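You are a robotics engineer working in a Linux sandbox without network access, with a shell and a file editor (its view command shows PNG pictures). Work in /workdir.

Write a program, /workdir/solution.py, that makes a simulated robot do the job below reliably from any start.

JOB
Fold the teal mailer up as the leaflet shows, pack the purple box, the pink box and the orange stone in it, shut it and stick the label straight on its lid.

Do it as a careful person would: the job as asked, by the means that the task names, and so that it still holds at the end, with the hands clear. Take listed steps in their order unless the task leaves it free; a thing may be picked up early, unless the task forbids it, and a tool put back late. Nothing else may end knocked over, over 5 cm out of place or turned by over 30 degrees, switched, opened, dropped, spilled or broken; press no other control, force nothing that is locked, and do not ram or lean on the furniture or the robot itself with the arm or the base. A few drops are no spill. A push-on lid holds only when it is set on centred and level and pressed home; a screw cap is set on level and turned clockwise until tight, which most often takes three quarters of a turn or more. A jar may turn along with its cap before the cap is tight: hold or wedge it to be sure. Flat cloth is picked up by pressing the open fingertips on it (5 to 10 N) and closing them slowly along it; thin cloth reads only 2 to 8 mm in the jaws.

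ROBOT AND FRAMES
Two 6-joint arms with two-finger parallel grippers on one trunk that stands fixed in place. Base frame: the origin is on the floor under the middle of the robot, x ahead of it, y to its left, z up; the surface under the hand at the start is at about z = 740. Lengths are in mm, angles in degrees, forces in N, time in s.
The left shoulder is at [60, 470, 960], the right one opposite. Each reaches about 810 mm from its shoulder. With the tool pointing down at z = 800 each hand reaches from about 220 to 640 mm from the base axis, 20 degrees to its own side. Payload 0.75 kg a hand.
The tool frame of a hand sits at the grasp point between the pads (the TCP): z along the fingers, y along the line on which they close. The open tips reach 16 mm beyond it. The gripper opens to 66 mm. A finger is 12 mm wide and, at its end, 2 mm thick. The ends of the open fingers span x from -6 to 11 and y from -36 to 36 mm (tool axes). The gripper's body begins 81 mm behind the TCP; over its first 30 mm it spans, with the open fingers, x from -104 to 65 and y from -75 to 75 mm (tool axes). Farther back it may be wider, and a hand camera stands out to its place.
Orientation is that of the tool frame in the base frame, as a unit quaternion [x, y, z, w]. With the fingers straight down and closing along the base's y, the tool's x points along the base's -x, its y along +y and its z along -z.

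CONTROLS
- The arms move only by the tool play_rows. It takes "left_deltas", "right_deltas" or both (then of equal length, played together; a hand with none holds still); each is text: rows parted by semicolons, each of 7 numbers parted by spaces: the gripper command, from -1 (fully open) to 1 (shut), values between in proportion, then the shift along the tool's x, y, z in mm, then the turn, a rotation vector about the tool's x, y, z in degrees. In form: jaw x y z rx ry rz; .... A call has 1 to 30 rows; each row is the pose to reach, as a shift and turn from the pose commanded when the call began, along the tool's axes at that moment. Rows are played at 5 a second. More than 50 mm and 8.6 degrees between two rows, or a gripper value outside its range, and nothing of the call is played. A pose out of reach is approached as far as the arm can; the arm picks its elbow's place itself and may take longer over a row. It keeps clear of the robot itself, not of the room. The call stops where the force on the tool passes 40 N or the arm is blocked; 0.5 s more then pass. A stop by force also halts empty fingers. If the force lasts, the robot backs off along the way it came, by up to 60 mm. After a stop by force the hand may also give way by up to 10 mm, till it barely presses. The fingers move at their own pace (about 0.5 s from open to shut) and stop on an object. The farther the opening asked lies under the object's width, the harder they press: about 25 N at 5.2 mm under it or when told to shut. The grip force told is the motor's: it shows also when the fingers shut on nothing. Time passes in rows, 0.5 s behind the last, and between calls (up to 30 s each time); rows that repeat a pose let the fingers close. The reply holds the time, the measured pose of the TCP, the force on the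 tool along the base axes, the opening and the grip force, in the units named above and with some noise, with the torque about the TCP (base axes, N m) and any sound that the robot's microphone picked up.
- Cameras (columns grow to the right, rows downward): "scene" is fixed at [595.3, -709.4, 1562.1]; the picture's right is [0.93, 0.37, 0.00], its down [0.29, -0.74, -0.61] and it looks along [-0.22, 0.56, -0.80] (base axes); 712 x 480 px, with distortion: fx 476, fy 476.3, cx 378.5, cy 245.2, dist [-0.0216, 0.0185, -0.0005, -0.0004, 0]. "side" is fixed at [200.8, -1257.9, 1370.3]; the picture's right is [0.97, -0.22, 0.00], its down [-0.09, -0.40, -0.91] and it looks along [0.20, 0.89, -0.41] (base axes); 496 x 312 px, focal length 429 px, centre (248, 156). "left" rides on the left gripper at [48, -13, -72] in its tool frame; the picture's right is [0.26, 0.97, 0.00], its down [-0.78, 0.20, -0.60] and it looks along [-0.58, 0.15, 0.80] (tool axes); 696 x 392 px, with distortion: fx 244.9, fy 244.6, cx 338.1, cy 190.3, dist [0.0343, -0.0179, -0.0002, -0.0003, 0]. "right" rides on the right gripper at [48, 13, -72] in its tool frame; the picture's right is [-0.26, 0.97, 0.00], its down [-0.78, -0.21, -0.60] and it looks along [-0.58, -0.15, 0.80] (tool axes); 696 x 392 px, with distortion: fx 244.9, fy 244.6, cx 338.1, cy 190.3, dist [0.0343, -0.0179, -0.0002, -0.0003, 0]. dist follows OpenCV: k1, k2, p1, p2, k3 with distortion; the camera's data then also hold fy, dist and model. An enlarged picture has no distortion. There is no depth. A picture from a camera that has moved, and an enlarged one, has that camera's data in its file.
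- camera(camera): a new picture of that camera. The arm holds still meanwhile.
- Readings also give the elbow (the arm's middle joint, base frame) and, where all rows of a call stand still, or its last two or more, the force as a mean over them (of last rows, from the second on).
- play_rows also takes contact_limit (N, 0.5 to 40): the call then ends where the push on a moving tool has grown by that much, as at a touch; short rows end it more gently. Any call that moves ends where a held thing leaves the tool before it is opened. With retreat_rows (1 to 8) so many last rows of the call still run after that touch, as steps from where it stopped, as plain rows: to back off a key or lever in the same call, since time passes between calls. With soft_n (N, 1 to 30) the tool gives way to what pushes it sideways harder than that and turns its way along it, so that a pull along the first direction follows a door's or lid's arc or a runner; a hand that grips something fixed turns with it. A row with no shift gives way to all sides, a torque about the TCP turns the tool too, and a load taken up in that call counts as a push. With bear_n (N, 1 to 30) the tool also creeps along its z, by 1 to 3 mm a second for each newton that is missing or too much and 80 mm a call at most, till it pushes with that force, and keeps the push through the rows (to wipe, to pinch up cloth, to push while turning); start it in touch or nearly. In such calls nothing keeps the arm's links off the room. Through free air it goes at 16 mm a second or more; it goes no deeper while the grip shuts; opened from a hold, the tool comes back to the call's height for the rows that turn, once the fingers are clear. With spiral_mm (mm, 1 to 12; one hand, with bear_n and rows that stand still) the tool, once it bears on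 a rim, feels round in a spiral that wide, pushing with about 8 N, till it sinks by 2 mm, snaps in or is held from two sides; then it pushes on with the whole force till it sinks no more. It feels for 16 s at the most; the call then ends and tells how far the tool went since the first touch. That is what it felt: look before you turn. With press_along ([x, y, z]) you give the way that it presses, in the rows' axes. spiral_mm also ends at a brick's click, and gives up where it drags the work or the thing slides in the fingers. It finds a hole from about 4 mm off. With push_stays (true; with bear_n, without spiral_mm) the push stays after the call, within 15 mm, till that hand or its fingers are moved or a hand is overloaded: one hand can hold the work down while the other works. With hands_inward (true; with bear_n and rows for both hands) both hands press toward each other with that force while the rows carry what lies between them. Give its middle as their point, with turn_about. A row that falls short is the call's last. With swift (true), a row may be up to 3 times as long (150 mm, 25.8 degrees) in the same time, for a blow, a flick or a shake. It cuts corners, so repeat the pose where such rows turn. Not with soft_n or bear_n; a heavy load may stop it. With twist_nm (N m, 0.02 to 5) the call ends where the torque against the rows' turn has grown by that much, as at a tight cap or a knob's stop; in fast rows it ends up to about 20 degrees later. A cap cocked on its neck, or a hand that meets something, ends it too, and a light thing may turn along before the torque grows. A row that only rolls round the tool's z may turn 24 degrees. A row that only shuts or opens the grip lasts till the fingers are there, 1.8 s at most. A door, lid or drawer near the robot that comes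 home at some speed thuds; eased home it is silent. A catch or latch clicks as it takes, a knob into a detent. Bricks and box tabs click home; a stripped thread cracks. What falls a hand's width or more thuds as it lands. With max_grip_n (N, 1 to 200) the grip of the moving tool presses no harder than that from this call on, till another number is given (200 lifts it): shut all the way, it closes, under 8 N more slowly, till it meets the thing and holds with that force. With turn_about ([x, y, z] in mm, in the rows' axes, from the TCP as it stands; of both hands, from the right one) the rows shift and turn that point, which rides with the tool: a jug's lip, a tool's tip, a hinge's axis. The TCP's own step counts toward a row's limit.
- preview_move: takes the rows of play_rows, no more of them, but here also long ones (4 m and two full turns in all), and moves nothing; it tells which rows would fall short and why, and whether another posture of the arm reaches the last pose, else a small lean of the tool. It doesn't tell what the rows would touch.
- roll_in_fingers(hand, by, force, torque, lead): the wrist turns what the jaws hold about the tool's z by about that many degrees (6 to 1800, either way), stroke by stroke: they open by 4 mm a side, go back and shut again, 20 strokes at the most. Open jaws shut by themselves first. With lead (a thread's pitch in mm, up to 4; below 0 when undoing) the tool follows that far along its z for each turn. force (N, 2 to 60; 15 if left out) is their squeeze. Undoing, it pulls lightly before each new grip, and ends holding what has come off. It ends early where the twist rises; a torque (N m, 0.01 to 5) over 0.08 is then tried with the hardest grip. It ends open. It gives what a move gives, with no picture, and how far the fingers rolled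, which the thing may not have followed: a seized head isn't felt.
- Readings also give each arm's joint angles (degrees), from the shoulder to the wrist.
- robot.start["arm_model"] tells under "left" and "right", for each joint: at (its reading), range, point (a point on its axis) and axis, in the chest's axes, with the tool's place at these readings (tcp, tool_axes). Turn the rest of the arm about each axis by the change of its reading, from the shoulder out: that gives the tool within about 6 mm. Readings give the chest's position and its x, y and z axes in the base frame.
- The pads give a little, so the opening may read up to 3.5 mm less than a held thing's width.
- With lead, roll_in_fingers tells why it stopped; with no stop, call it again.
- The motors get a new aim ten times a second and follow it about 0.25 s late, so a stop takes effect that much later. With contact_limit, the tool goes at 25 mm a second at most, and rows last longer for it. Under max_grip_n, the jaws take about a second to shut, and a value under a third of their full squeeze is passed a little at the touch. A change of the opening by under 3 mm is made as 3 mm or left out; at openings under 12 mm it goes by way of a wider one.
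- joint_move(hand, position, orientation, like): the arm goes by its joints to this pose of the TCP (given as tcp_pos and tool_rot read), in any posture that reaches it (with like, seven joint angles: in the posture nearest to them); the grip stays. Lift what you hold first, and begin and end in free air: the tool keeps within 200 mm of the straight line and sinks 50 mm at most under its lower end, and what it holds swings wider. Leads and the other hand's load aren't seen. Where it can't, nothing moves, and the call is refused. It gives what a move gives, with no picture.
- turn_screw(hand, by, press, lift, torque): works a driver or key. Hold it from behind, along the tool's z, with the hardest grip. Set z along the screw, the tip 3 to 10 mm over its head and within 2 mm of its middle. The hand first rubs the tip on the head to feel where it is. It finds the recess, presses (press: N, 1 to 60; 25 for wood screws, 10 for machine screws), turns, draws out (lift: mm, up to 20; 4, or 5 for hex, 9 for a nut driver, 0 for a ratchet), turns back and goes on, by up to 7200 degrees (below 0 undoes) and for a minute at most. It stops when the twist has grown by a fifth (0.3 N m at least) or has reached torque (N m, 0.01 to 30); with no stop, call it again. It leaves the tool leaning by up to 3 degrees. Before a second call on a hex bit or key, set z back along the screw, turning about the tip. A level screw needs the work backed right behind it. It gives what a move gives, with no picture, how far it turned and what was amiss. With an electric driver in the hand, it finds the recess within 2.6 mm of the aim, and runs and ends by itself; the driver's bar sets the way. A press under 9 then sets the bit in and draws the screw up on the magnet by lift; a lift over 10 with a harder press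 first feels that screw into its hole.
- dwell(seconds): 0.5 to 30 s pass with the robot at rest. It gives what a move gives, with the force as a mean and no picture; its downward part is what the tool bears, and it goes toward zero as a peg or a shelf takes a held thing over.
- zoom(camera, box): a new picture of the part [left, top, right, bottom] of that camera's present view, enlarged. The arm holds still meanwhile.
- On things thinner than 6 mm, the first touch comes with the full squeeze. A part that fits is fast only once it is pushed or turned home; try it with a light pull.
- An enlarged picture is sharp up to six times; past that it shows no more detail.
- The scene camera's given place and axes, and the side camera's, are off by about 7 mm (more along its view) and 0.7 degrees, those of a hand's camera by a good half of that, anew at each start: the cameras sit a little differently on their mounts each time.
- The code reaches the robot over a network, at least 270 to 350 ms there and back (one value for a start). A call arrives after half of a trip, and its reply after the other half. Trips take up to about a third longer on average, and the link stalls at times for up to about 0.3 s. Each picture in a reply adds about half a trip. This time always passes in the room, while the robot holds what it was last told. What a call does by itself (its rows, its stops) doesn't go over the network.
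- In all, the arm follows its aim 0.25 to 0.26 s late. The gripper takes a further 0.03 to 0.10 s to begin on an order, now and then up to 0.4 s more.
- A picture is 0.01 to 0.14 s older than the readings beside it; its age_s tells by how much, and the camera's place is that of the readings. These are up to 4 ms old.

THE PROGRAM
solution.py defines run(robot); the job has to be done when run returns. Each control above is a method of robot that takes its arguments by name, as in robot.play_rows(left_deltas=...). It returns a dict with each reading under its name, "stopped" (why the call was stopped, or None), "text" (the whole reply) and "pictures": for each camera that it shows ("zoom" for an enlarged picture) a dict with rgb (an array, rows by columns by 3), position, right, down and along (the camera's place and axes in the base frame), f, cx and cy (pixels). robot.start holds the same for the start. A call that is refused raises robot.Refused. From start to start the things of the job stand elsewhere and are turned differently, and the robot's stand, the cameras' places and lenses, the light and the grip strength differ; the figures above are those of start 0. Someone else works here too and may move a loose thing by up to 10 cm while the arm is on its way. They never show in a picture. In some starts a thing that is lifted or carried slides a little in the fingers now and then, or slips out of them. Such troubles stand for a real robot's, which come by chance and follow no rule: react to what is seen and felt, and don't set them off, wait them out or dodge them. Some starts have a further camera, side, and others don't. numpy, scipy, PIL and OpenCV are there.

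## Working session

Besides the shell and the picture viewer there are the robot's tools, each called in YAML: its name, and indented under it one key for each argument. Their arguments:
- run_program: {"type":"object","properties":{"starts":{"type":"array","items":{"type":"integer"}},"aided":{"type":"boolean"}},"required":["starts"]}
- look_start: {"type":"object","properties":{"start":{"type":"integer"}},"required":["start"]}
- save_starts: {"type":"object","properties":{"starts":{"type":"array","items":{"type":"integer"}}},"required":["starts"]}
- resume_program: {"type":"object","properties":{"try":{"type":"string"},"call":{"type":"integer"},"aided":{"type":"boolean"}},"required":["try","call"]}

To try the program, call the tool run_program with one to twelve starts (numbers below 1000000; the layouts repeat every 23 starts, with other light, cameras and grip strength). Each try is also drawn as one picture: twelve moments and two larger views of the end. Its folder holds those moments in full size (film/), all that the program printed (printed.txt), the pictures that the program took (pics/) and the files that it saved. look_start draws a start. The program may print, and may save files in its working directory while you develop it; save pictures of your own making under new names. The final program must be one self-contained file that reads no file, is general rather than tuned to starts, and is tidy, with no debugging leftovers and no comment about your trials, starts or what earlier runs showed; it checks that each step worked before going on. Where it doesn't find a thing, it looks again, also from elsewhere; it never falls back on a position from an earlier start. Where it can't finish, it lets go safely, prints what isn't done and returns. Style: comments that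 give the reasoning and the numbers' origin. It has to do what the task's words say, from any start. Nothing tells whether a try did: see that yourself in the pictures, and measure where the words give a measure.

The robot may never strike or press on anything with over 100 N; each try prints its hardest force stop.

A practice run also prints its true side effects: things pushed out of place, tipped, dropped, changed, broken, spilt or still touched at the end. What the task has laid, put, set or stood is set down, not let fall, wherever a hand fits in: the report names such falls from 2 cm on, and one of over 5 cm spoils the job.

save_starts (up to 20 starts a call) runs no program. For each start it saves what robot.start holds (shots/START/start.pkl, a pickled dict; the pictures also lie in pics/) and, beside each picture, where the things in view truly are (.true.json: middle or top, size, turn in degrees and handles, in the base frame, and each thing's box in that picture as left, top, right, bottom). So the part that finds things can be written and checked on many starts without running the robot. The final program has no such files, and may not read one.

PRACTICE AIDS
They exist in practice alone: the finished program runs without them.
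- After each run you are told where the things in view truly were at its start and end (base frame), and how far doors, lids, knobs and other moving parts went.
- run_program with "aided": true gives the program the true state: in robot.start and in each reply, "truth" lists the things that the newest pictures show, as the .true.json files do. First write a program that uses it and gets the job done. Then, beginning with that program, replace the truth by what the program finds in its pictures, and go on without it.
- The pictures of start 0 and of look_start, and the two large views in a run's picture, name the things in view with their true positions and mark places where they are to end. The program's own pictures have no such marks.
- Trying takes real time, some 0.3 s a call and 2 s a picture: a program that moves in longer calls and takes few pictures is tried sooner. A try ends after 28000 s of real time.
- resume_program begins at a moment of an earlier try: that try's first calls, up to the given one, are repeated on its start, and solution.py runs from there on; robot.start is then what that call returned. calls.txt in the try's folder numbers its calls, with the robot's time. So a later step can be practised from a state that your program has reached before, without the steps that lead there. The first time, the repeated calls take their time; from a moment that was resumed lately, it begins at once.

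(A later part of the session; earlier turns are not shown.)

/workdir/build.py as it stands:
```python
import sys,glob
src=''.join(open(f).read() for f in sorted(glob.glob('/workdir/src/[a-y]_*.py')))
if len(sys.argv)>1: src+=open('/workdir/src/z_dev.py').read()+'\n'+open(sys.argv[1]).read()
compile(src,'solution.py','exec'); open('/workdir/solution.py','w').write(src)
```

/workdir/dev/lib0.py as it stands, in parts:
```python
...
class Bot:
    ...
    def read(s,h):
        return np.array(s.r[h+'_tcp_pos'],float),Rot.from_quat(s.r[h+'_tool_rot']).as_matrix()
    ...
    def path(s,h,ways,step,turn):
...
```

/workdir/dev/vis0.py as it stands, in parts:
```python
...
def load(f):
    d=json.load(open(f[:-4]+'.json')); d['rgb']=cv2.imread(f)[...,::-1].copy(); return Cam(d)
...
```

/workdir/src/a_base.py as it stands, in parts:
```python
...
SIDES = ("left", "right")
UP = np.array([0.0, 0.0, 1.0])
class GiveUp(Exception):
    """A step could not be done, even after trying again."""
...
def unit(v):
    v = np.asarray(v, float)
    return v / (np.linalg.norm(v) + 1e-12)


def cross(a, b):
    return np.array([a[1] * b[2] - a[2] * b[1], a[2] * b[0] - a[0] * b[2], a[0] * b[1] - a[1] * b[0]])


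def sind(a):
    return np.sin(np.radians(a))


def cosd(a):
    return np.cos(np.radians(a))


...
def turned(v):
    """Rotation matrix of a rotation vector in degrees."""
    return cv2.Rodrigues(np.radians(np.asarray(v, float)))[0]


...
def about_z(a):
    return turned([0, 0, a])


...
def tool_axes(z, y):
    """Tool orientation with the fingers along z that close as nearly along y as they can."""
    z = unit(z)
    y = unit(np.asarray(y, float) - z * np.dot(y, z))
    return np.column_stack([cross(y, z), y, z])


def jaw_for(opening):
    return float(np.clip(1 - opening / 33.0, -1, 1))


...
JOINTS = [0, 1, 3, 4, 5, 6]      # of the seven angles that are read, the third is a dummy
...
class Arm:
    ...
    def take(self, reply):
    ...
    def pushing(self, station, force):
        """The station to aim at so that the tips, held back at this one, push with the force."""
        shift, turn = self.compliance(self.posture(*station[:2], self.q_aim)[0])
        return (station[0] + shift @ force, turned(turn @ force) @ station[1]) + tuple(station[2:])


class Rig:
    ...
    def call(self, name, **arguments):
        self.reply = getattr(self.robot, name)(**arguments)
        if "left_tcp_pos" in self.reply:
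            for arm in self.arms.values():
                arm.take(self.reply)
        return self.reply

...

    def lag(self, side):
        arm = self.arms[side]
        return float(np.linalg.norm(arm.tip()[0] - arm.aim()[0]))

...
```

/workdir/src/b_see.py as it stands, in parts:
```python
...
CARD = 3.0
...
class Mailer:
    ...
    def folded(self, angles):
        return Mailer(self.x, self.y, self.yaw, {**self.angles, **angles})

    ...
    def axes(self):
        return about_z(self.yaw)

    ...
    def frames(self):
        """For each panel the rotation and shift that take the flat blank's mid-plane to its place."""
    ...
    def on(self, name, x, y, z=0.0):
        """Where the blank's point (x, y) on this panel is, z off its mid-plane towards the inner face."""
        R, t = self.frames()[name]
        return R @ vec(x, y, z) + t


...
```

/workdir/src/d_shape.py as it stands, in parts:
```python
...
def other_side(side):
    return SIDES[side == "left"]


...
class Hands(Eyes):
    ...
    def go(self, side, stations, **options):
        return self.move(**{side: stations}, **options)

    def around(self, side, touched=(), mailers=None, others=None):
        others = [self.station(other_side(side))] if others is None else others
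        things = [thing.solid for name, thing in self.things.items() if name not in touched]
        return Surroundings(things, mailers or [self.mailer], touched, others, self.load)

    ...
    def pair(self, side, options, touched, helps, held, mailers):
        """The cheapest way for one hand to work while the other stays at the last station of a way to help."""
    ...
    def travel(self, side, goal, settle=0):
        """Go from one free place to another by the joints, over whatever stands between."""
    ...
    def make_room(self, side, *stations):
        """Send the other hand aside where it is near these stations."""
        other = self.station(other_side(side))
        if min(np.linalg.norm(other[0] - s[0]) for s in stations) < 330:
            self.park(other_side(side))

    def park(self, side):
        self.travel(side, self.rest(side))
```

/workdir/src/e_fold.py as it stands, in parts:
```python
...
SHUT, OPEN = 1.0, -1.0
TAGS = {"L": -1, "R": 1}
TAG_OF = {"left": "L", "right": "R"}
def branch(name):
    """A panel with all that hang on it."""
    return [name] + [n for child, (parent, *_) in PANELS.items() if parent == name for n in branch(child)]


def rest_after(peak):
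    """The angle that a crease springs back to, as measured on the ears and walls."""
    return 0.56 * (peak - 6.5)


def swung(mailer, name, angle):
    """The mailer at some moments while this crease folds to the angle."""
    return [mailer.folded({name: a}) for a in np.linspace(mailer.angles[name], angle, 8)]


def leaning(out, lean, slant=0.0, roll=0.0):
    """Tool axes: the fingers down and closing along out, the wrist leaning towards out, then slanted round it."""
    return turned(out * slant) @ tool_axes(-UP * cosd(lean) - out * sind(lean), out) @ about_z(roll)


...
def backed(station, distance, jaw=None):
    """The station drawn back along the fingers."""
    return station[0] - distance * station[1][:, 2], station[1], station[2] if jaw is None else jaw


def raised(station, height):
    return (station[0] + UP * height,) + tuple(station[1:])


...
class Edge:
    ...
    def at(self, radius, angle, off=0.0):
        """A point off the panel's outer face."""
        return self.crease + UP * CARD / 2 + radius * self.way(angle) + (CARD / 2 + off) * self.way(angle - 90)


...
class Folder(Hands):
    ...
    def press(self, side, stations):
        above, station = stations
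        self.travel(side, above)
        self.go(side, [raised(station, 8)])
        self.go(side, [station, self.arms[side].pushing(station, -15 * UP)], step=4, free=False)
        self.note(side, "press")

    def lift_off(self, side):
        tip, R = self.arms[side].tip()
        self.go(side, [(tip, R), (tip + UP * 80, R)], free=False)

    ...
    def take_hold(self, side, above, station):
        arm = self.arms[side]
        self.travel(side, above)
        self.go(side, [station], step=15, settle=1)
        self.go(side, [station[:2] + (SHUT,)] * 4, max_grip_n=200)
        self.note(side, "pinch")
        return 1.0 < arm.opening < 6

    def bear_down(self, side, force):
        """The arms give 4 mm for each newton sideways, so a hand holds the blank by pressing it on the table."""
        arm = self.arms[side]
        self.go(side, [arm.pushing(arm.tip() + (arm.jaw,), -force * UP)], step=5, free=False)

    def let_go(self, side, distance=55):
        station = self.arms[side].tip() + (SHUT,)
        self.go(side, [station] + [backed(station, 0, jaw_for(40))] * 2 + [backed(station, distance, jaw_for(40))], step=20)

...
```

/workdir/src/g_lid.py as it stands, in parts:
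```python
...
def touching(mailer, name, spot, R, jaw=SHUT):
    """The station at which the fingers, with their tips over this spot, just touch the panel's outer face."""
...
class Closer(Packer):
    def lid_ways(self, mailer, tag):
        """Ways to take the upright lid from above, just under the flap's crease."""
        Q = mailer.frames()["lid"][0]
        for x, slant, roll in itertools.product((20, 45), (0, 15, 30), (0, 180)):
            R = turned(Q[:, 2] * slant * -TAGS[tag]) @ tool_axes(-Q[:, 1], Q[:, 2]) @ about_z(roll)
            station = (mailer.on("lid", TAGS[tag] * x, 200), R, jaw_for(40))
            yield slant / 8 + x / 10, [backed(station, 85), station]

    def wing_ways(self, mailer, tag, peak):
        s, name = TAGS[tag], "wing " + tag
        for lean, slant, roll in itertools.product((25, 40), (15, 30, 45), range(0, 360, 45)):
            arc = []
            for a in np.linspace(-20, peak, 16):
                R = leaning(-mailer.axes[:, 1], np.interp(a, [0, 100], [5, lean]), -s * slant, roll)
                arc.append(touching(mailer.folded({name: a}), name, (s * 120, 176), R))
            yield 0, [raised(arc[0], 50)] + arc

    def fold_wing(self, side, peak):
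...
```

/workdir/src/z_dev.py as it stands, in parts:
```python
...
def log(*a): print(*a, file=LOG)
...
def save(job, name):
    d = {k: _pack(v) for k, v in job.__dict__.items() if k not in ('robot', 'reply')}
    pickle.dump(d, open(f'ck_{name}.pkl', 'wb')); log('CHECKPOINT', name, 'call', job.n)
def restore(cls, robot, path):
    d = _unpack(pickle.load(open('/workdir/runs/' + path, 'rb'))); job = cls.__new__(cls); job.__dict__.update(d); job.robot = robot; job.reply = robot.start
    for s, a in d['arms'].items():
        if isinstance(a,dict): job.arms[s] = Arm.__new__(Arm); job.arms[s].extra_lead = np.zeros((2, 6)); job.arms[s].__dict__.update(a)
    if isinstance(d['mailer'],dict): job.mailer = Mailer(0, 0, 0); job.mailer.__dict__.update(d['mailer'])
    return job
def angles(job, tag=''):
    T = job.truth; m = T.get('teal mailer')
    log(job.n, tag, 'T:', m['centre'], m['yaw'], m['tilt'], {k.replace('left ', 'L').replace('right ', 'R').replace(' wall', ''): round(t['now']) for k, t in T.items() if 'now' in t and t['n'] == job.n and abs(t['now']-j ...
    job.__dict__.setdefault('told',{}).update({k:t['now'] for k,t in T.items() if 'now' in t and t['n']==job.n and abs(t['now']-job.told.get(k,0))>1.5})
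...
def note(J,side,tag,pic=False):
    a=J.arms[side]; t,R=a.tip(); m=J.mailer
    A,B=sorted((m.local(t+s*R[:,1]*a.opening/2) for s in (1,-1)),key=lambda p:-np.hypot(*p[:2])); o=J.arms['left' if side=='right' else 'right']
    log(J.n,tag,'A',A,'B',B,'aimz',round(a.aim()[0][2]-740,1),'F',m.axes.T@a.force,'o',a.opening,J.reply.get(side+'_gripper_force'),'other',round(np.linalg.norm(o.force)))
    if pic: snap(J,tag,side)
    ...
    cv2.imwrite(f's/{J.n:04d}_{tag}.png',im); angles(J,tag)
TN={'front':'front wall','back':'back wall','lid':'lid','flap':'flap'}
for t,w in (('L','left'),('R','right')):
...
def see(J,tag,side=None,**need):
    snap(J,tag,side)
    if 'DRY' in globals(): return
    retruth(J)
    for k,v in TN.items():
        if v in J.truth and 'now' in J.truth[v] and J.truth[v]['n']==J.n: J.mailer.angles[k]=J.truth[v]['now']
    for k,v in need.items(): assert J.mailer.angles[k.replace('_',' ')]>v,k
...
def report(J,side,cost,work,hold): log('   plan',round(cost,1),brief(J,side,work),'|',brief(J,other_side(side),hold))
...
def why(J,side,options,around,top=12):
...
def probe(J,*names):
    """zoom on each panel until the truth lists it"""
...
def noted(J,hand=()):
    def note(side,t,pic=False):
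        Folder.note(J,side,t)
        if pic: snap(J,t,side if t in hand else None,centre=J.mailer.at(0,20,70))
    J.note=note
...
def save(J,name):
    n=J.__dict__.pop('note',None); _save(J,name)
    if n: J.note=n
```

resume_program:
  try: "063_start22"
  call: 308
  aided: false

```text
start 22: the program ran to its end; ended at 769 s after 3 calls; force stops 0; side effects: none; picture: runs/065_start22/film.png
truly, at the start (base frame, mm): teal mailer middle [352.0, -22.0, 741.0], turned -92.0 degrees; purple box middle [481.0, 242.0, 748.0], turned -166.0 degrees; teal mailer inside top [356.0, -22.0, 743.0], turned -92.0 degrees; pink box middle [259.0, -388.0, 748.0], turned -93.0 degrees; orange stone middle [404.0, -512.0, 749.0], turned -100.0 degrees; label middle [342.0, -363.0, 815.0], turned -90.0 degrees; label feeder middle [379.0, -364.0, 777.0], turned -90.0 degrees; teal mailer right inner wall middle [347.0, -209.0, 741.0], turned to 0.0 degrees (shut 90.0, open 0.0); teal mailer front wall middle [271.0, -20.0, 741.0], turned to -0.0 degrees (shut 90.0, open 0.0); teal mailer right wall top middle [348.0, -177.0, 741.0], turned to 0.0 degrees (shut 90.0, open 0.0); teal mailer left front ear middle [275.0, 93.0, 741.0], turned to -0.0 degrees (shut 90.0, open 0.0); teal mailer left outer wall middle [355.0, 100.0, 741.0], turned to -0.0 degrees (shut 90.0, open 0.0); teal mailer right outer wall middle [349.0, -145.0, 741.0], turned to -0.0 degrees (shut 90.0, open 0.0); teal mailer left wall top middle [356.0, 133.0, 741.0], turned to 0.0 degrees (shut 90.0, open 0.0); teal mailer right front ear middle [269.0, -133.0, 741.0], turned to -0.0 degrees (shut 90.0, open 0.0); teal mailer back wall middle [434.0, -24.0, 741.0], turned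 to -0.0 degrees (shut 90.0, open 0.0)
truly, at the end (base frame, mm): teal mailer middle [424.0, 2.0, 741.0], turned -84.0 degrees; purple box middle [429.0, -9.0, 768.0], turned 96.0 degrees; teal mailer inside top [428.0, 2.0, 743.0], turned -84.0 degrees; pink box middle [438.0, -29.0, 751.0], turned 7.0 degrees; orange stone middle [422.0, 34.0, 752.0], turned 99.0 degrees; label middle [342.0, -363.0, 815.0], turned -90.0 degrees; teal mailer tuck flap middle [477.0, 7.0, 927.0], turned to 0.1 degrees (shut 90.0, open 0.0); teal mailer lid middle [477.0, 7.0, 850.0], turned to 0.4 degrees (shut 90.0, open 0.0); teal mailer left lid wing middle [467.0, 109.0, 851.0], turned to 0.2 degrees (shut 90.0, open 0.0); teal mailer right lid wing middle [487.0, -96.0, 851.0], turned to 0.6 degrees (shut 90.0, open 0.0); teal mailer left wall top middle [415.0, 91.0, 799.0], turned to 93.1 degrees (shut 90.0, open 0.0); teal mailer back wall middle [477.0, 7.0, 771.0], turned to 89.5 degrees (shut 90.0, open 0.0); teal mailer left back ear middle [445.0, 94.0, 769.0], turned to 89.4 degrees (shut 90.0, open 0.0); teal mailer left inner wall middle [416.0, 87.0, 771.0], turned to 86.2 degrees (shut 90.0, open 0.0); teal mailer left outer wall middle [415.0, 95.0, 771.0], turned to 89.5 degrees (shut 90.0, open 0.0); teal mailer right wall top middle [433.0, -88.0, 799.0], turned to 93.8 degrees (shut 90.0, open 0.0)
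truly, parts that move: teal mailer right inner wall turns from 90 (shut) to 0 (open) degrees: 0 at the start, 0 to 85.5 on the way, 85.5 at the end; teal mailer front wall turns from 90 (shut) to 0 (open) degrees: -0 at the start, -0 to -0 on the way, -0 at the end; teal mailer right wall top turns from 90 (shut) to 0 (open) degrees: 0 at the start, 0 to 93.8 on the way, 93.8 at the end; teal mailer left front ear turns from 90 (shut) to 0 (open) degrees: -0 at the start, -0 to -0 on the way, -0 at the end; teal mailer left outer wall turns from 90 (shut) to 0 (open) degrees: -0 at the start, -0 to 89.5 on the way, 89.5 at the end; teal mailer right outer wall turns from 90 (shut) to 0 (open) degrees: -0 at the start, -0 to 89.5 on the way, 89.5 at the end; teal mailer left wall top turns from 90 (shut) to 0 (open) degrees: 0 at the start, 0 to 93.1 on the way, 93.1 at the end; teal mailer right front ear turns from 90 (shut) to 0 (open) degrees: -0 at the start, -0 to 89.4 on the way, 89.4 at the end
```

```bash
cd /workdir && W=700 ./L 4 400; cd runs/064_start22; python3 - <<'E'
import runpy,pickle,numpy as np
G=runpy.run_path('solution.py')
for f in ('../063_start22/ck_packed.pkl','ck_wing1.pkl','ck_wings.pkl'):
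    d=G['_unpack'](pickle.load(open(f,'rb')))
    for s,a in d['arms'].items(): print(f,s,a.command[0]-a.tcp,'qc-q',a.q_command-a.q,'qc-aim',a.q_command-a.q_aim,'extra',a.extra_lead.round(2).tolist())
E
```

```text
/workdir/runs/065_start22
start [0.6 0.6 3.2] [ 0.  -0.3 -0.4  0.1  0.2  0.2] [-0.1 -0.3 -0.4  0.2  0.2  0.1]
   plan 24.5 r room 41 at [113.  79. 125.] z [-0.26, 0.09, -0.96] x [-1.0, -0.0, 0.3] | l room 60 at [-20.  52. 149.] z [0.5, 0.01, -0.87] x [-0.9, 0.0, -0.5]
309 play_rows ['t: 761.9', "right joints allow a turn about the tool's z of: [50.0, -290.0]"] cmd-tcp [ 5.3  0.1 -4.7] q [ 35.4  37.8  57.   11.3  71.6 117.6] qc-q [-0.2  1.3 -1.4 -0.2  0.2 -0.1] aim-q [-0.3  1.8 -0.7 -0.2  0.3 -0.2]
     .980 222.890 40.864 -13.971 3.598 68.151; 1.000 -202.404 238.665 49.428 -14.694 4.646 72.385; 1.000 -207.975 254.415 58.557 -15.363 5.788 76.612; 1.000 -212.675 270.093 68.224 -15.973 7.024 80.832; 1.000 -216.488 285.652 78.400 -16.515 8.351 85.043; 1.000 -217.088 285.156 78.492 -16.526 8.106 85.079
310 play_rows ['t: 766.5', "left joints allow a turn about the tool's z of: [120.0, -230.0]"] cmd-tcp [ 4.8 -0.7 -5.5] q [ 35.4  37.8  56.8  11.3  71.5 117.8] qc-q [-0.3  1.3 -1.3 -0.2  0.3 -0.2] aim-q [-0.4  1.8 -0.6 -0.2  0.4 -0.4]
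311 play_rows ['t: 768.6', "left joints allow a turn about the tool's z of: [120.0, -230.0]"] cmd-tcp [ 4.6 -0.9 -5.5] q [ 35.4  37.9  56.7  11.3  71.6 117.8] qc-q [-0.3  1.2 -1.1 -0.2  0.2 -0.3] aim-q [-0.4  1.7 -0.4 -0.2  0.3 -0.4]
../063_start22/ck_packed.pkl left [ 0.7 -0.9  1.9] qc-q [ 0.2 -0.6  0.2 -0.1 -0.7  0.5] qc-aim [-0.2 -0.9 -0.   0.  -0.1  0. ] extra [[0.04, 0.05, -0.02, 0.04, -0.06, -0.05], [-0.04, 0.13, 0.12, 0.0, -0.08, -0.0]]
../063_start22/ck_packed.pkl right [0.6 0.6 3.2] qc-q [ 0.  -0.3 -0.4  0.1  0.2  0.2] qc-aim [ 0.1 -0.  -0.  -0.1 -0.1  0.1] extra [[0.05, -0.13, 0.28, -0.04, -0.02, 0.03], [0.03, -0.08, 0.16, -0.06, -0.02, -0.0]]
ck_wing1.pkl left [ 0.3 -0.5 21. ] qc-q [ 0.1 -1.7 -0.8 -0.4  0.4  0.4] qc-aim [-0.1 -2.  -0.1  0.3 -0.2 -0.2] extra [[0.06, 0.08, -0.14, 0.04, 0.01, -0.0], [-0.04, 0.16, 0.06, -0.04, -0.04, -0.0]]
ck_wing1.pkl right [ 2.1 -2.2  5.5] qc-q [-0.3 -0.5 -0.3  0.1  0.6 -0.6] qc-aim [ 0.1 -1.9 -0.  -0.1 -0.1 -0.1] extra [[0.05, -0.07, 0.28, -0.04, 0.02, -0.06], [-0.01, 0.04, 0.1, -0.03, 0.04, -0.02]]
ck_wings.pkl left [ 0.2 -0.8  4.5] qc-q [-0.  -0.8 -0.2  0.2 -0.1  0.3] qc-aim [-0.1 -0.8 -0.3 -0.1  0.   0.1] extra [[0.06, 0.06, -0.14, 0.04, 0.04, 0.04], [-0.03, 0.17, -0.08, -0.03, -0.0, 0.03]]
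ck_wings.pkl right [ 1.7 -4.7  0.1] qc-q [-0.5  0.4 -0.4 -0.8  0.6  0.2] qc-aim [-0.  -0.8 -0.1 -0.1  0.1  0.1] extra [[-0.01, 0.11, 0.23, -0.1, 0.1, -0.05], [-0.12, 0.16, -0.01, -0.03, 0.1, -0.01]]
```

```bash
cd /workdir && python3 - <<'E'
p='/workdir/src/a_base.py'; s=open(p).read()
s=s.replace('''    def lag(self, side):''','''    def anchor(self, side):
        """Rows count from the last command, which no reading tells. In free air a move by the joints sets it anew."""
        arm = self.arms[side]
        tcp, R = arm.command
        like = np.zeros(7)
        like[JOINTS] = arm.q_command
        try:
            self.call("joint_move", hand=side, position=tcp.tolist(), orientation=Rotation.from_matrix(R).as_quat().tolist(), like=like.tolist())
        except self.robot.Refused:
            pass

    def lag(self, side):''')
open(p,'w').write(s)
E
cat > x.py <<'E'
def run(robot):
    J=restore(Closer,robot,'063_start22/ck_packed.pkl'); J.loud=1; noted(J)
    for s,a in J.arms.items():
        t=a.tcp; a.take(robot.start); log(s,'replay diff',a.tcp-t,a.command[0]-a.tcp); J.anchor(s); log(J.reply['text'][:200].replace('\n',' '),a.command[0]-a.tcp,a.q_command-a.q)
    see(J,'start')
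    J.fold_wing('right',172); see(J,'wing'); save(J,'wing1')
    J.fold_wing('left',172); J.park('left'); J.park('right'); see(J,'wing'); save(J,'wings')
E
python3 build.py x.py && python3 dry.py 22 | cut -c1-200
```

```text
dry run ok
```

resume_program:
  try: "063_start22"
  call: 308
  aided: true

```text
start 22: the program ran to its end; ended at 846 s after 38 calls; force stops 0; side effects: none; picture: runs/066_start22/film.png
truly, at the start (base frame, mm): teal mailer middle [352.0, -22.0, 741.0], turned -92.0 degrees; purple box middle [481.0, 242.0, 748.0], turned -166.0 degrees; teal mailer inside top [356.0, -22.0, 743.0], turned -92.0 degrees; pink box middle [259.0, -388.0, 748.0], turned -93.0 degrees; orange stone middle [404.0, -512.0, 749.0], turned -100.0 degrees; label middle [342.0, -363.0, 815.0], turned -90.0 degrees; label feeder middle [379.0, -364.0, 777.0], turned -90.0 degrees; teal mailer right inner wall middle [347.0, -209.0, 741.0], turned to 0.0 degrees (shut 90.0, open 0.0); teal mailer front wall middle [271.0, -20.0, 741.0], turned to -0.0 degrees (shut 90.0, open 0.0); teal mailer right wall top middle [348.0, -177.0, 741.0], turned to 0.0 degrees (shut 90.0, open 0.0); teal mailer left front ear middle [275.0, 93.0, 741.0], turned to -0.0 degrees (shut 90.0, open 0.0); teal mailer left outer wall middle [355.0, 100.0, 741.0], turned to -0.0 degrees (shut 90.0, open 0.0); teal mailer right outer wall middle [349.0, -145.0, 741.0], turned to -0.0 degrees (shut 90.0, open 0.0); teal mailer left wall top middle [356.0, 133.0, 741.0], turned to 0.0 degrees (shut 90.0, open 0.0); teal mailer right front ear middle [269.0, -133.0, 741.0], turned to -0.0 degrees (shut 90.0, open 0.0); teal mailer back wall middle [434.0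, -24.0, 741.0], turned to -0.0 degrees (shut 90.0, open 0.0)
truly, at the end (base frame, mm): teal mailer middle [426.0, 1.0, 741.0], turned -84.0 degrees; purple box middle [431.0, -10.0, 768.0], turned 97.0 degrees; teal mailer inside top [430.0, 2.0, 743.0], turned -84.0 degrees; pink box middle [440.0, -29.0, 751.0], turned 8.0 degrees; orange stone middle [423.0, 34.0, 752.0], turned 100.0 degrees; label middle [342.0, -363.0, 815.0], turned -90.0 degrees; label feeder middle [379.0, -364.0, 777.0], turned -90.0 degrees; teal mailer left lid wing middle [448.0, 86.0, 851.0], turned to 90.6 degrees (shut 90.0, open 0.0); teal mailer left wall top middle [416.0, 91.0, 799.0], turned to 93.1 degrees (shut 90.0, open 0.0); teal mailer right lid wing middle [466.0, -77.0, 851.0], turned to 91.2 degrees (shut 90.0, open 0.0); teal mailer right wall top middle [436.0, -89.0, 799.0], turned to 93.7 degrees (shut 90.0, open 0.0); teal mailer right front ear middle [406.0, -92.0, 769.0], turned to 89.4 degrees (shut 90.0, open 0.0); teal mailer left outer wall middle [416.0, 94.0, 771.0], turned to 89.5 degrees (shut 90.0, open 0.0); teal mailer left inner wall middle [417.0, 87.0, 771.0], turned to 86.2 degrees (shut 90.0, open 0.0); mailer leaflet middle [668.0, -341.0, 873.0], turned -94.0 degrees; teal mailer right outer wall middle [436.0, -92.0, 771.0], turned to 89.5 degrees (shut 90.0, open 0.0)
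truly, parts that move: teal mailer right inner wall turns from 90 (shut) to 0 (open) degrees: 0 at the start, 0 to 85.5 on the way, 85.5 at the end; teal mailer front wall turns from 90 (shut) to 0 (open) degrees: -0 at the start, -0 to 89.4 on the way, 89.4 at the end; teal mailer right wall top turns from 90 (shut) to 0 (open) degrees: 0 at the start, 0 to 93.8 on the way, 93.7 at the end; teal mailer left front ear turns from 90 (shut) to 0 (open) degrees: -0 at the start, -0 to -0 on the way, -0 at the end; teal mailer left outer wall turns from 90 (shut) to 0 (open) degrees: -0 at the start, -0 to 89.5 on the way, 89.5 at the end; teal mailer right outer wall turns from 90 (shut) to 0 (open) degrees: -0 at the start, -0 to 89.5 on the way, 89.5 at the end; teal mailer left wall top turns from 90 (shut) to 0 (open) degrees: 0 at the start, 0 to 93.1 on the way, 93.1 at the end; teal mailer right front ear turns from 90 (shut) to 0 (open) degrees: -0 at the start, -0 to 89.4 on the way, 89.4 at the end
```

```bash
cd /workdir && W=300 ./L 4 400
```

```text
/workdir/runs/066_start22
left replay diff [ 0.5  0.3 -1.4] [ 0.2 -1.2  3.3]
t: 757.2 left_tcp_pos: [299.5, 396.6, 1014.1] left_tool_rot: [-0.012, 1.0, -0.007, 0.004] left_ft_force: [2.5, -1.4, 1.0] left_wrist_torque: [0.07, 0.15, -0.03] left_opening: 66.0 left_gripper_force:  [ 0.3 -1.2  3.5] [ 0.2 -0.8  0.   0.  -0.5  0.6]
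right replay diff [0. 0. 0.] [ 4.6 -1.4 -1.1]
t: 758.3 left_tcp_pos: [299.4, 396.6, 1014.1] left_tool_rot: [-0.012, 1.0, -0.007, 0.004] left_ft_force: [2.0, 0.0, 1.7] left_wrist_torque: [0.08, 0.15, -0.04] left_opening: 66.0 left_gripper_force: 0 [3.4 0.7 4.2] [ 0.   0.2 -1.  -0.2  0.2  0.3]
311 start T: [424.0, 2.0, 741.0] -84.0 0 {}
   plan 36.5 r room 36 at [112.  80. 125.] z [-0.26, 0.09, -0.96] x [0.0, 1.0, 0.1] | l room 84 at [-45.  52. 149.] z [0.5, 0.01, -0.87] x [0.9, -0.0, 0.5]
315 pinch A [-44.3  54.5 149.9] B [-44.4  52.7 149.8] aimz 148.9 F [-4.2 -2.6  0.4] o 1.8 28.7 other 5
317 start A [111.8  80.1 125.4] B [111.8  80.1 125.4] aimz 125.1 F [-0.4  0.6  1. ] o 0.0 19.6 other 12
318 start T: [424.0, 1.0, 741.0] -84.0 0 {}
319 mid A [ 98.   21.3 131.1] B [ 98.   21.3 131.1] aimz 124.6 F [-2.6  6.1  1.5] o 0.0 20.1 other 10
320 mid T: [424.0, 1.0, 741.0] -85.0 0 {'Rlid wing': 78}
321 peak A [ 44.2  37.5 123.8] B [ 44.2  37.5 123.8] aimz 124.8 F [ 4.3 -5.7  0.2] o 0.0 19.8 other 7
322 peak T: [426.0, 1.0, 741.0] -84.0 0 {'Rlid wing': 170}
324 free A [104.3  -4.5 169.3] B [104.3  -4.5 169.3] aimz 169.5 F [-3.1  3.8 -1.5] o 0.0 19.6 other 7
325 free T: [426.0, 1.0, 741.0] -84.0 0 {'Rlid wing': 91}
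326 wing T: [426.0, 1.0, 741.0] -84.0 0 {}
CHECKPOINT wing1 call 326
   plan 29.3 l room 65 at [-112.   79.  125.] z [0.26, 0.09, -0.96] x [0.0, -1.0, -0.1] | r room 35 at [ 20.  51. 149.] z [-0.5, 0.02, -0.87] x [0.9, 0.0, -0.5]
333 pinch A [ 17.3  51.5 149.5] B [ 17.3  49.7 149.5] aimz 148.9 F [ 5.1 -7.1 -0.6] o 1.8 28.9 other 2
335 start A [-111.5   78.4  124.7] B [-111.5   78.4  124.7] aimz 125.4 F [0.8 1.1 2.8] o 0.0 22.5 other 12
336 start T: [426.0, 1.0, 741.0] -84.0 0 {}
337 mid A [-93.2  17.6 123.2] B [-93.2  17.6 123.2] aimz 124.3 F [-0.  -0.3  1.7] o 0.0 22.7 other 10
338 mid T: [426.0, 1.0, 742.0] -84.0 0 {'Llid wing': 87}
339 peak A [-42.8  38.5 123.7] B [-42.8  38.5 123.7] aimz 124.7 F [-5.9 -3.5  0.9] o 0.0 23.0 other 10
340 peak T: [426.0, 1.0, 742.0] -84.0 0 {'Llid wing': 168}
342 free A [-103.1  -13.6  163. ] B [-103.1  -13.6  163. ] aimz 164.4 F [ 4.8  2.3 -2.1] o 0.0 22.0 other 4
343 free T: [426.0, 1.0, 741.0] -84.0 0 {'Llid wing': 91}
346 wing T: [426.0, 1.0, 741.0] -84.0 0 {}
CHECKPOINT wings call 346
```

```bash
cd /workdir && python3 - <<'E'
p='/workdir/src/g_lid.py'; s=open(p).read()
a=s.index('    def wing_ways')
s=s[:a]+'''    def grip_wing_ways(self, mailer, tag):
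        """Ways to hold the upright lid by a folded wing."""
        name = "wing " + tag
        normal = mailer.frames()[name][0][:, 2]
        for lean, roll in itertools.product((30, 45, 60), (0, 180)):
            R = tool_axes(np.cross(normal, np.cross(normal, turned(mailer.axes[:, 0] * lean) @ UP)), normal) @ about_z(roll)
            station = (mailer.on(name, TAGS[tag] * 112, 170), R, jaw_for(30))
            yield abs(lean - 45) / 5, [backed(station, 55), station]

    def bend_ways(self, mailer, name, tag, peak):
        """Ways to push a wing or the flap over with the shut fingers, from behind the upright lid."""
        s = TAGS[tag]
        spot = (s * 35, 248) if name == "flap" else (s * 120, 176)
        for lean, slant, roll in itertools.product((25, 40), (15, 30, 45), range(0, 360, 45)):
            arc = []
            for a in np.linspace(mailer.angles[name] - 20, peak, 16):
                R = leaning(-mailer.axes[:, 1], np.interp(a, [0, 140 if name == "flap" else 100], [5, lean]), -s * slant, roll)
                arc.append(touching(mailer.folded({name: a}), name, spot, R))
            yield 0, [raised(arc[0], 50 - 20 * (name == "flap"))] + arc

    def bend(self, side, name, peak):
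        """One hand holds the lid while the other folds a wing or the flap."""
        tag, holder = TAG_OF[side], other_side(side)
        if name == "flap":
            helps, held, depth = self.grip_wing_ways(self.mailer, TAG_OF[holder]), ["wing " + TAG_OF[holder]], 55
        else:
            helps, held, depth = self.lid_ways(self.mailer, TAG_OF[holder]), ["lid", "flap"], 85
        helps = list(helps)
        cost, work, hold = self.pair(side, self.bend_ways(self.mailer, name, tag, peak), [name], helps, held, swung(self.mailer, name, peak))
        if work is None:
            why(self, side, self.bend_ways(self.mailer, name, tag, peak), self.around(side, [name], others=[]))
            why(self, holder, helps, self.around(holder, held, swung(self.mailer, name, peak), others=[]))
            raise GiveUp(f"the hands have no room to fold the {name}")
        self.report(side, cost, work, hold)
        above, *arc = work
        self.make_room(side, above)
        self.travel(side, above)
        self.take_hold(holder, *hold)
        self.bear_down(holder, 4 * (name != "flap"))
        self.go(side, arc[:1], step=15)
        self.note(side, "start", True)
        self.go(side, arc[1:9], step=10, free=False)
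        self.note(side, "mid", True)
        self.go(side, arc[9:], step=10, free=False)
        self.note(side, "peak", True)
        rest = rest_after(peak)
        back = arc[:int(len(arc) * (rest + 5) / (peak + 20)) - 1:-1]
        self.go(side, back + [backed(back[-1], 50)], step=15)
        self.mailer = self.mailer.folded({name: rest})
        self.let_go(holder, depth)
        self.note(side, "free", True)

    def steady_ways(self, mailer, tag):
        """Ways to press the box on the table by the outer edge of a side wall."""
        s = TAGS[tag]
        for lean, roll in itertools.product((20, 30, 40), (0, 180)):
            station = (mailer.at(s * 91, -10, 62.5), leaning(s * mailer.axes[:, 0], lean, 0, roll), SHUT)
            yield abs(lean - 30) / 5, [raised(station, 50), station]

    def shut_ways(self, mailer, tag):
        """The far finger draws the lid down. The near one bends the flap in on the way, so that it passes inside the front wall."""
        s, rear = TAGS[tag], mailer.axes[:, 1]
        for x, slant, roll in itertools.product((10, 30), (0, 15, 30), (0, 180)):
            def station(lid, flap=None, lean=0.0):
                shape = mailer.folded({"lid": lid, "flap": flap or 0})
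                far = shape.on("lid", s * x, 181, -CARD / 2)
                across = far - shape.on("flap", s * x, 243, -CARD / 2) if flap else 66 * (rear * cosd(lean) + UP * sind(lean))
                R = turned(unit(across) * s * slant) @ tool_axes(cross(unit(across), mailer.axes[:, 0]), across) @ about_z(roll)
                return far - across / 2 + R[:, 2] * -5 * sind(slant), R, jaw_for(np.linalg.norm(across))

            stations = [station(a, lean=2) for a in np.linspace(mailer.angles["lid"] - 8, 50, 8)]
            stations += [station(*a) for a in ((50, 95), (50, 118), (58, 118), (66, 114))]
            stations += [station(a, lean=12) for a in (70, 80, 90)]
            yield slant / 8, [raised(stations[0], 55)] + stations

    def shut(self, side):
        holder, arm = other_side(side), self.arms[side]
        cost, work, hold = self.pair(side, self.shut_ways(self.mailer, TAG_OF[side]), branch("lid"), list(self.steady_ways(self.mailer, TAG_OF[holder])),
                                     [f"{n} {TAG_OF[holder]}" for n in ("outer", "top", "inner", "front ear", "back ear", "wing")], [self.mailer])
        if work is None:
            why(self, side, self.shut_ways(self.mailer, TAG_OF[side]), self.around(side, branch("lid"), others=[]))
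            raise GiveUp("the hands have no room to shut the lid")
        self.report(side, cost, work, hold)
        above, *path = work
        self.make_room(side, above)
        self.travel(side, above)
        self.press(holder, hold)
        self.go(side, path[:1], step=15)
        for part in (path[1:5], path[5:8], path[8:10], path[10:12], path[12:14], path[14:]):
            self.go(side, part, step=6, turn=3, free=False)
            self.note(side, "shut", True); probe(self, "lid", "flap")
        self.go(side, [arm.pushing(path[-1], -8 * UP)], step=4, free=False)
        self.note(side, "home", True); probe(self, "lid", "flap")
        self.go(side, [path[-1], raised(path[-1], 70)], step=10, free=False)
        self.mailer = self.mailer.folded({"lid": 90, "flap": 90})
        self.lift_off(holder)
'''
open(p,'w').write(s)
E
sed -i "s/'flap':'flap'}/'flap':'tuck flap'}/" src/z_dev.py
cat >> src/z_dev.py <<'E'
def resumed(cls,robot,path,free=SIDES,hand=()):
    J=restore(cls,robot,path); J.loud=1; noted(J,hand)
    for s,a in J.arms.items():
        if 'DRY' in globals(): continue
        a.take(robot.start)
        if s in free: J.anchor(s)
    return J
E
cat > x.py <<'E'
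def run(robot):
    J=resumed(Closer,robot,'066_start22/ck_wings.pkl')
    see(J,'start')
    J.bend('right','flap',135); J.park('left'); J.park('right'); see(J,'flap'); probe(J,'lid','flap'); save(J,'flap')
    J.shut('right'); J.park('left'); J.park('right'); see(J,'shut'); probe(J,'lid','flap'); save(J,'shut')
E
python3 build.py x.py && python3 dry.py 22 -v | cut -c1-200
```

```text
12 c 0 room 13@0 q [ 37.  47.  39.  24.  74. 119.] z [-0.46, 0.41, -0.79] x [-0.9, -0.0, 0.5] {'card': (19, 16)}
14 c 0 room 12@0 q [  37.   47.   39.   24.   74. -151.] z [-0.46, 0.41, -0.79] x [0.2, 0.9, 0.4] {}
16 c 0 room 17@16 q [  43.   28.   99.   71.   16. -107.] z [-0.64, 0.41, -0.64] x [0.7, -0.0, -0.7] {'card': (11, 16)}
18 c 0 room 19@16 q [ 42.  28.  99.  72.  16. -18.] z [-0.64, 0.41, -0.64] x [-0.3, -0.9, -0.3] {'card': (11, 16)}
8 c 0 room 10@0 q [ 37.  48.  37.  23.  75. -60.] z [-0.46, 0.41, -0.79] x [0.9, 0.0, -0.5] {}
10 c 0 room 10@0 q [37. 48. 36. 24. 75. 30.] z [-0.46, 0.41, -0.79] x [-0.2, -0.9, -0.4] {}
20 c 0 room 18@16 q [ 42.  28. 100.  74.  16.  69.] z [-0.64, 0.41, -0.64] x [-0.7, -0.0, 0.7] {'card': (9, 16)}
32 c 0 room 8@16 q [ 52.  27.  98. -53.  13.  14.] z [-0.39, 0.63, -0.68] x [0.9, -0.0, -0.5] {}
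38 c 0 room 7@16 q [ 52.  27.  99. -56.  12. -73.] z [-0.39, 0.63, -0.68] x [0.3, 0.8, 0.5] {}
34 c 0 room 7@16 q [ 52.  27.  98. -52.  12. 103.] z [-0.39, 0.63, -0.68] x [-0.3, -0.8, -0.5] {}
23 c 0 room 17@16 q [  43.   28.   99.   72.   16. -153.] z [-0.64, 0.41, -0.64] x [0.7, 0.6, -0.3] {'card': (7, 16)}
11 c 0 room 6@0 q [37. 50. 33. 24. 77. 75.] z [-0.46, 0.41, -0.79] x [-0.8, -0.6, 0.1] {'card': (13, 16)}
4 c 3 room 91@1 q [ 65.  37.  95. -76.  57. -56.] z [-0.01, 0.87, -0.5] x [-0.0, 0.5, 0.9] {'card': (-5, 1)}
5 c 3 room 92@1 q [ 65.  36.  95. -76.  57. 123.] z [-0.01, 0.87, -0.5] x [0.0, -0.5, -0.9] {'card': (-5, 1)}
2 c 0 room 102@1 q [ 61.  33.  91. -56.  51. -76.] z [-0.01, 0.71, -0.71] x [-0.0, 0.7, 0.7] {'card': (-6, 1)}
3 c 0 room 102@1 q [ 61.  33.  90. -55.  51. 103.] z [-0.01, 0.71, -0.71] x [0.0, -0.7, -0.7] {'card': (-6, 1)}
0 c 3 room 103@1 q [ 56.  33.  84. -33.  53. -98.] z [-0.01, 0.5, -0.87] x [-0.0, 0.9, 0.5] {'card': (-7, 1)}
1 c 3 room 102@1 q [ 56.  33.  83. -33.  53.  81.] z [-0.01, 0.5, -0.87] x [0.0, -0.9, -0.5] {'card': (-7, 1)}
Traceback (most recent call last):
  File "/workdir/dry.py", line 28, in <module>
    try: G['run'](Fake()); print('dry run ok')
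         ~~~~~~~~^^^^^^^^
  File "/workdir/solution.py", line 1806, in run
    J.bend('right','flap',135); J.park('left'); J.park('right'); see(J,'flap'); probe(J,'lid','flap'); save(J,'flap')
    ~~~~~~^^^^^^^^^^^^^^^^^^^^
  File "/workdir/solution.py", line 1580, in bend
    raise GiveUp(f"the hands have no room to fold the {name}")
<run_path>.GiveUp: the hands have no room to fold the flap
```

```bash
cd /workdir && python3 - <<'E'
p='/workdir/src/g_lid.py'; s=open(p).read()
s=s.replace("for lean, roll in itertools.product((30, 45, 60), (0, 180)):\n            R = tool_axes(np.cross","for (x, y), lean, roll in itertools.product(((118, 162), (116, 152), (108, 144)), (50, 60, 70), (0, 180)):\n            R = tool_axes(np.cross")
s=s.replace("mailer.on(name, TAGS[tag] * 112, 170), R, jaw_for(30))\n            yield abs(lean - 45) / 5,","mailer.on(name, TAGS[tag] * x, y), R, jaw_for(24))\n            yield lean / 10 - y / 4,")
open(p,'w').write(s)
E
python3 build.py x.py && python3 dry.py 22 -v | cut -c1-200 | tail -32
```

```text
dry run ok
   plan -7.4 r room 13 at [ 35.  84. 188.] z [-0.5, 0.09, -0.86] x [-0.9, -0.0, 0.5] | l room 68 at [-82.  26.  92.] z [-0.01, 0.94, -0.34] x [-0.0, 0.3, 0.9]
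352 pinch A [-82.9  26.   92.4] B [-80.5  26.   92.4] aimz 92.4 F [ 1.8  2.8 -0.1] o 2.4 0.1 other 4
354 start A [ 35.1  85.3 187.6] B [ 34.9  82.9 187.4] aimz 187.5 F [-0.2  4.2  1.1] o 2.4 0.0 other 3
356 mid A [ 35.1  21.7 181.4] B [ 34.9  19.4 180.9] aimz 181.2 F [-0.2  4.2  1.1] o 2.4 0.0 other 3
358 peak A [ 35.2  23.8 137.7] B [ 34.8  21.6 136.9] aimz 137.3 F [-0.2  4.2  1.1] o 2.4 0.0 other 3
361 free A [ 59.5  15.1 228.8] B [ 59.3  12.8 228.4] aimz 228.6 F [-0.2  4.2  1.1] o 2.4 0.0 other 3
CHECKPOINT flap call 366
   plan 16.5 r room 16 at [ 30.  30. 129.] z [-0.26, 0.03, -0.97] x [1.0, 0.0, -0.3] | l room 62 at [-91. -10.  62.] z [0.64, -0.0, -0.77] x [0.0, -1.0, 0.0]
370 press A [-104.   -18.1   38.5] B [-102.1  -18.1   39.9] aimz 39.2 F [ 1.8  2.8 -0.1] o 2.4 0.1 other 4
372 shut A [ 30.3 -42.4 122.6] B [ 30.3  23.6 124.9] aimz 123.8 F [-0.2  4.2  1.1] o 66.0 0.0 other 3
374 shut A [ 30.4 -66.3 104.9] B [ 30.4  -0.4 107.2] aimz 106.0 F [-0.2  4.2  1.1] o 66.0 0.0 other 3
376 shut A [ 30.3 -33.2  95.4] B [ 30.3  -0.7 107.1] aimz 101.3 F [-0.2  4.2  1.1] o 34.5076953085992 0.0 other 3
378 shut A [ 30.3 -41.8  70.4] B [ 30.3 -11.7  90.6] aimz 80.5 F [-0.2  4.2  1.1] o 36.28712105719373 0.0 other 3
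380 shut A [ 30.3 -81.2  60.8] B [ 30.3 -16.6  74.5] aimz 67.7 F [-0.2  4.2  1.1] o 66.0 0.0 other 3
382 shut A [ 30.3 -82.5  48.6] B [ 30.3 -18.   62.3] aimz 55.5 F [-0.2  4.2  1.1] o 66.0 0.0 other 3
384 home A [ 36.5 -87.9  36.9] B [ 36.1 -23.1  49.2] aimz 43.0 F [-0.2  4.2  1.1] o 66.0 0.0 other 3
CHECKPOINT shut call 390
```

resume_program:
  try: "066_start22"
  call: 346
  aided: true

```text
start 22: the program ran to its end; ended at 957 s after 55 calls; force stops 1, the hardest at 40 N; side effects: none; picture: runs/067_start22/film.png
truly, at the start (base frame, mm): teal mailer middle [352.0, -22.0, 741.0], turned -92.0 degrees; purple box middle [481.0, 242.0, 748.0], turned -166.0 degrees; teal mailer inside top [356.0, -22.0, 743.0], turned -92.0 degrees; pink box middle [259.0, -388.0, 748.0], turned -93.0 degrees; orange stone middle [404.0, -512.0, 749.0], turned -100.0 degrees; label middle [342.0, -363.0, 815.0], turned -90.0 degrees; label feeder middle [379.0, -364.0, 777.0], turned -90.0 degrees; teal mailer right inner wall middle [347.0, -209.0, 741.0], turned to 0.0 degrees (shut 90.0, open 0.0); teal mailer front wall middle [271.0, -20.0, 741.0], turned to -0.0 degrees (shut 90.0, open 0.0); teal mailer right wall top middle [348.0, -177.0, 741.0], turned to 0.0 degrees (shut 90.0, open 0.0); teal mailer left front ear middle [275.0, 93.0, 741.0], turned to -0.0 degrees (shut 90.0, open 0.0); teal mailer left outer wall middle [355.0, 100.0, 741.0], turned to -0.0 degrees (shut 90.0, open 0.0); teal mailer right outer wall middle [349.0, -145.0, 741.0], turned to -0.0 degrees (shut 90.0, open 0.0); teal mailer left wall top middle [356.0, 133.0, 741.0], turned to 0.0 degrees (shut 90.0, open 0.0); teal mailer right front ear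 middle [269.0, -133.0, 741.0], turned to -0.0 degrees (shut 90.0, open 0.0); teal mailer back wall middle [434.0, -24.0, 741.0], turned to -0.0 degrees (shut 90.0, open 0.0)
truly, at the end (base frame, mm): teal mailer middle [392.0, 13.0, 741.0], turned -107.0 degrees; purple box middle [394.0, -1.0, 768.0], turned 74.0 degrees; teal mailer inside top [396.0, 12.0, 743.0], turned -107.0 degrees; pink box middle [393.0, -23.0, 751.0], turned -15.0 degrees; orange stone middle [403.0, 42.0, 752.0], turned 79.0 degrees; label middle [342.0, -363.0, 815.0], turned -90.0 degrees; label feeder middle [379.0, -364.0, 777.0], turned -90.0 degrees; teal mailer left lid wing middle [422.0, 90.0, 828.0], turned to 90.5 degrees (shut 90.0, open 0.0); teal mailer left wall top middle [419.0, 99.0, 799.0], turned to 94.4 degrees (shut 90.0, open 0.0); teal mailer right lid wing middle [374.0, -67.0, 828.0], turned to 90.9 degrees (shut 90.0, open 0.0); teal mailer left front ear middle [390.0, 108.0, 769.0], turned to 89.5 degrees (shut 90.0, open 0.0); teal mailer right wall top middle [366.0, -73.0, 799.0], turned to 93.7 degrees (shut 90.0, open 0.0); teal mailer left outer wall middle [420.0, 103.0, 771.0], turned to 89.5 degrees (shut 90.0, open 0.0); teal mailer tuck flap middle [384.0, 16.0, 907.0], turned to -33.7 degrees (shut 90.0, open 0.0); teal mailer left inner wall middle [417.0, 96.0, 771.0], turned to 84.9 degrees (shut 90.0, open 0.0); teal mailer right outer wall middle [365.0, -76.0, 771.0], turned to 89.5 degrees (shut 90.0, open 0.0)
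truly, parts that move: teal mailer right inner wall turns from 90 (shut) to 0 (open) degrees: 0 at the start, 0 to 85.6 on the way, 85.6 at the end; teal mailer front wall turns from 90 (shut) to 0 (open) degrees: -0 at the start, -0 to 89.5 on the way, 89.5 at the end; teal mailer right wall top turns from 90 (shut) to 0 (open) degrees: 0 at the start, 0 to 93.8 on the way, 93.7 at the end; teal mailer left front ear turns from 90 (shut) to 0 (open) degrees: -0 at the start, -0 to 89.5 on the way, 89.5 at the end; teal mailer left outer wall turns from 90 (shut) to 0 (open) degrees: -0 at the start, -0 to 89.7 on the way, 89.5 at the end; teal mailer right outer wall turns from 90 (shut) to 0 (open) degrees: -0 at the start, -0 to 89.5 on the way, 89.5 at the end; teal mailer left wall top turns from 90 (shut) to 0 (open) degrees: 0 at the start, 0 to 94.9 on the way, 94.4 at the end; teal mailer right front ear turns from 90 (shut) to 0 (open) degrees: -0 at the start, -0 to 89.5 on the way, 89.5 at the end
```

```bash
cd /workdir && W=260 ./L 4 400
```

```text
/workdir/runs/067_start22
349 start T: [426.0, 1.0, 741.0] -84.0 0 {}
   plan -7.4 r room 13 at [ 35.  84. 188.] z [-0.5, 0.09, -0.86] x [-0.9, -0.0, 0.5] | l room 68 at [-82.  26.  92.] z [-0.01, 0.94, -0.34] x [-0.0, 0.3, 0.9]
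354 pinch A [-82.1  27.1  92.4] B [-80.3  27.2  92.4] aimz 92.4 F [-5.5 -0.8  4. ] o 1.8 28.5 other 4
356 start A [ 34.5  84.1 188.1] B [ 34.5  84.1 188.1] aimz 187.5 F [-5.7 10.4  0.8] o 0.0 23.0 other 5
357 start T: [427.0, 0.0, 741.0] -84.0 0 {}
358 mid A [ 38.6  25.1 185. ] B [ 38.6  25.1 185. ] aimz 181.2 F [-5.   7.4  0.7] o 0.0 22.7 other 3
359 mid T: [401.0, 17.0, 742.0] -103.0 0 {'Llid wing': 110, 'tuck flap': 6}
360 peak A [ 39.1  25.3 136.3] B [ 39.1  25.3 136.3] aimz 137.3 F [0.6 0.  1.9] o 0.0 22.4 other 3
361 peak T: [390.0, 31.0, 742.0] -114.0 0 {'Llid wing': 121, 'lid': 2, 'tuck flap': 3}
363 free A [ 58.1  12.6 229.5] B [ 58.1  12.6 229.5] aimz 228.6 F [-3.7  4.2 -1. ] o 0.0 23.1 other 6
364 free T: [388.0, 34.0, 741.0] -116.0 0 {'Llid wing': 91}
368 flap T: [388.0, 34.0, 741.0] -116.0 0 {}
     {'flap': 1.5, 'lid': '-'}
CHECKPOINT flap call 369
   plan 4.6 r room 50 at [ 11.  30. 130.] z [-0.5, 0.03, -0.87] x [0.9, 0.0, -0.5] | l room 87 at [-91. -10.  62.] z [0.5, 0.0, -0.87] x [-0.0, -1.0, -0.0]
373 press A [-92.  -10.9  59.9] B [-92.  -10.9  59.9] aimz 38.9 F [ 0.8 -0.7 22.1] o 0.0 22.2 other 2
375 shut A [  8.6 -33.1 134.4] B [  9.1  32.8 137.6] aimz 124.7 F [ 0.5  1.5 14.4] o 66.0 0.1 other 22
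376 shut T: [389.0, 34.0, 741.0] -116.0 0 {'lid': 14, 'tuck flap': -4}
     {'lid': 14.2, 'flap': -4.2}
378 shut A [  4.4 -35.6 133.8] B [  6.2  30.2 138. ] aimz 107.0 F [17.5  3.8 30.9] o 66.0 0.2 other 24
379 shut T: [389.0, 35.0, 741.0] -116.0 0 {'lid': 16}
     {'lid': 16.1, 'flap': -4.5}
381 shut A [  9.3  35.1 137.5] B [  7.7   2.5 124.7] aimz 102.1 F [11.5  4.9 23.5] o 35.0 0.0 other 23
382 shut T: [389.0, 35.0, 741.0] -116.0 0 {'lid': 22, 'tuck flap': -18}
     {'lid': 22.4, 'flap': -18.2}
  ! 384 ['stops so far: 1, the hardest at 40 N', 'stopped in row 5 (right hand): the force on the tool passed its limit at 40 N (the readings are from after the stop); the commanded pose is now the measured one'] {}
384 shut A [  5.3  35.9 142.9] B [  2.7   6.  123.3] aimz 133.4 F [-1.8 -2.9  4.3] o 35.8 2.6 other 5
385 shut T: [388.0, 39.0, 741.0] -119.0 0 {'Linner': 84, 'lid': 17, 'tuck flap': 9}
     {'lid': 17.3, 'flap': 9.3}
  ! 387 ['stops so far: 1, the hardest at 40 N'] {}
387 shut A [ -3.2 -51.6 114.5] B [  1.   12.7 128.8] aimz 68.5 F [17.3  1.8 30.4] o 66.0 0.5 other 6
388 shut T: [390.0, 41.0, 741.0] -119.0 0 {'lid': 36, 'tuck flap': -37}
     {'lid': 35.9, 'flap': -37.3}
  ! 390 ['stops so far: 1, the hardest at 40 N'] {}
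390 shut A [  4.9 -78.5  65.3] B [  5.1 -14.   79.4] aimz 56.4 F [-0.6  0.3  4.5] o 66.0 0.3 other 2
391 shut T: [383.0, 43.0, 741.0] -123.0 0 {'lid': 73}
     {'lid': 73.6, 'flap': -35.5}
  ! 393 ['stops so far: 1, the hardest at 40 N'] {}
393 home A [ 11.7 -80.4  54.2] B [ 11.2 -15.9  68.3] aimz 41.1 F [-1.8  0.1  5.9] o 66.0 0.1 other 1
394 home T: [381.0, 39.0, 741.0] -122.0 0 {'lid': 85, 'tuck flap': -46}
     {'lid': 85.0, 'flap': -46.5}
  ! 396 ['stops so far: 1, the hardest at 40 N'] {}
  ! 397 ['stops so far: 1, the hardest at 40 N'] {}
  ! 398 ['stops so far: 1, the hardest at 40 N'] {}
  ! 399 ['stops so far: 1, the hardest at 40 N'] {}
400 shut T: [392.0, 13.0, 741.0] -107.0 0 {'tuck flap': -34}
     {'flap': -33.7, 'lid': '-'}
CHECKPOINT shut call 401
```

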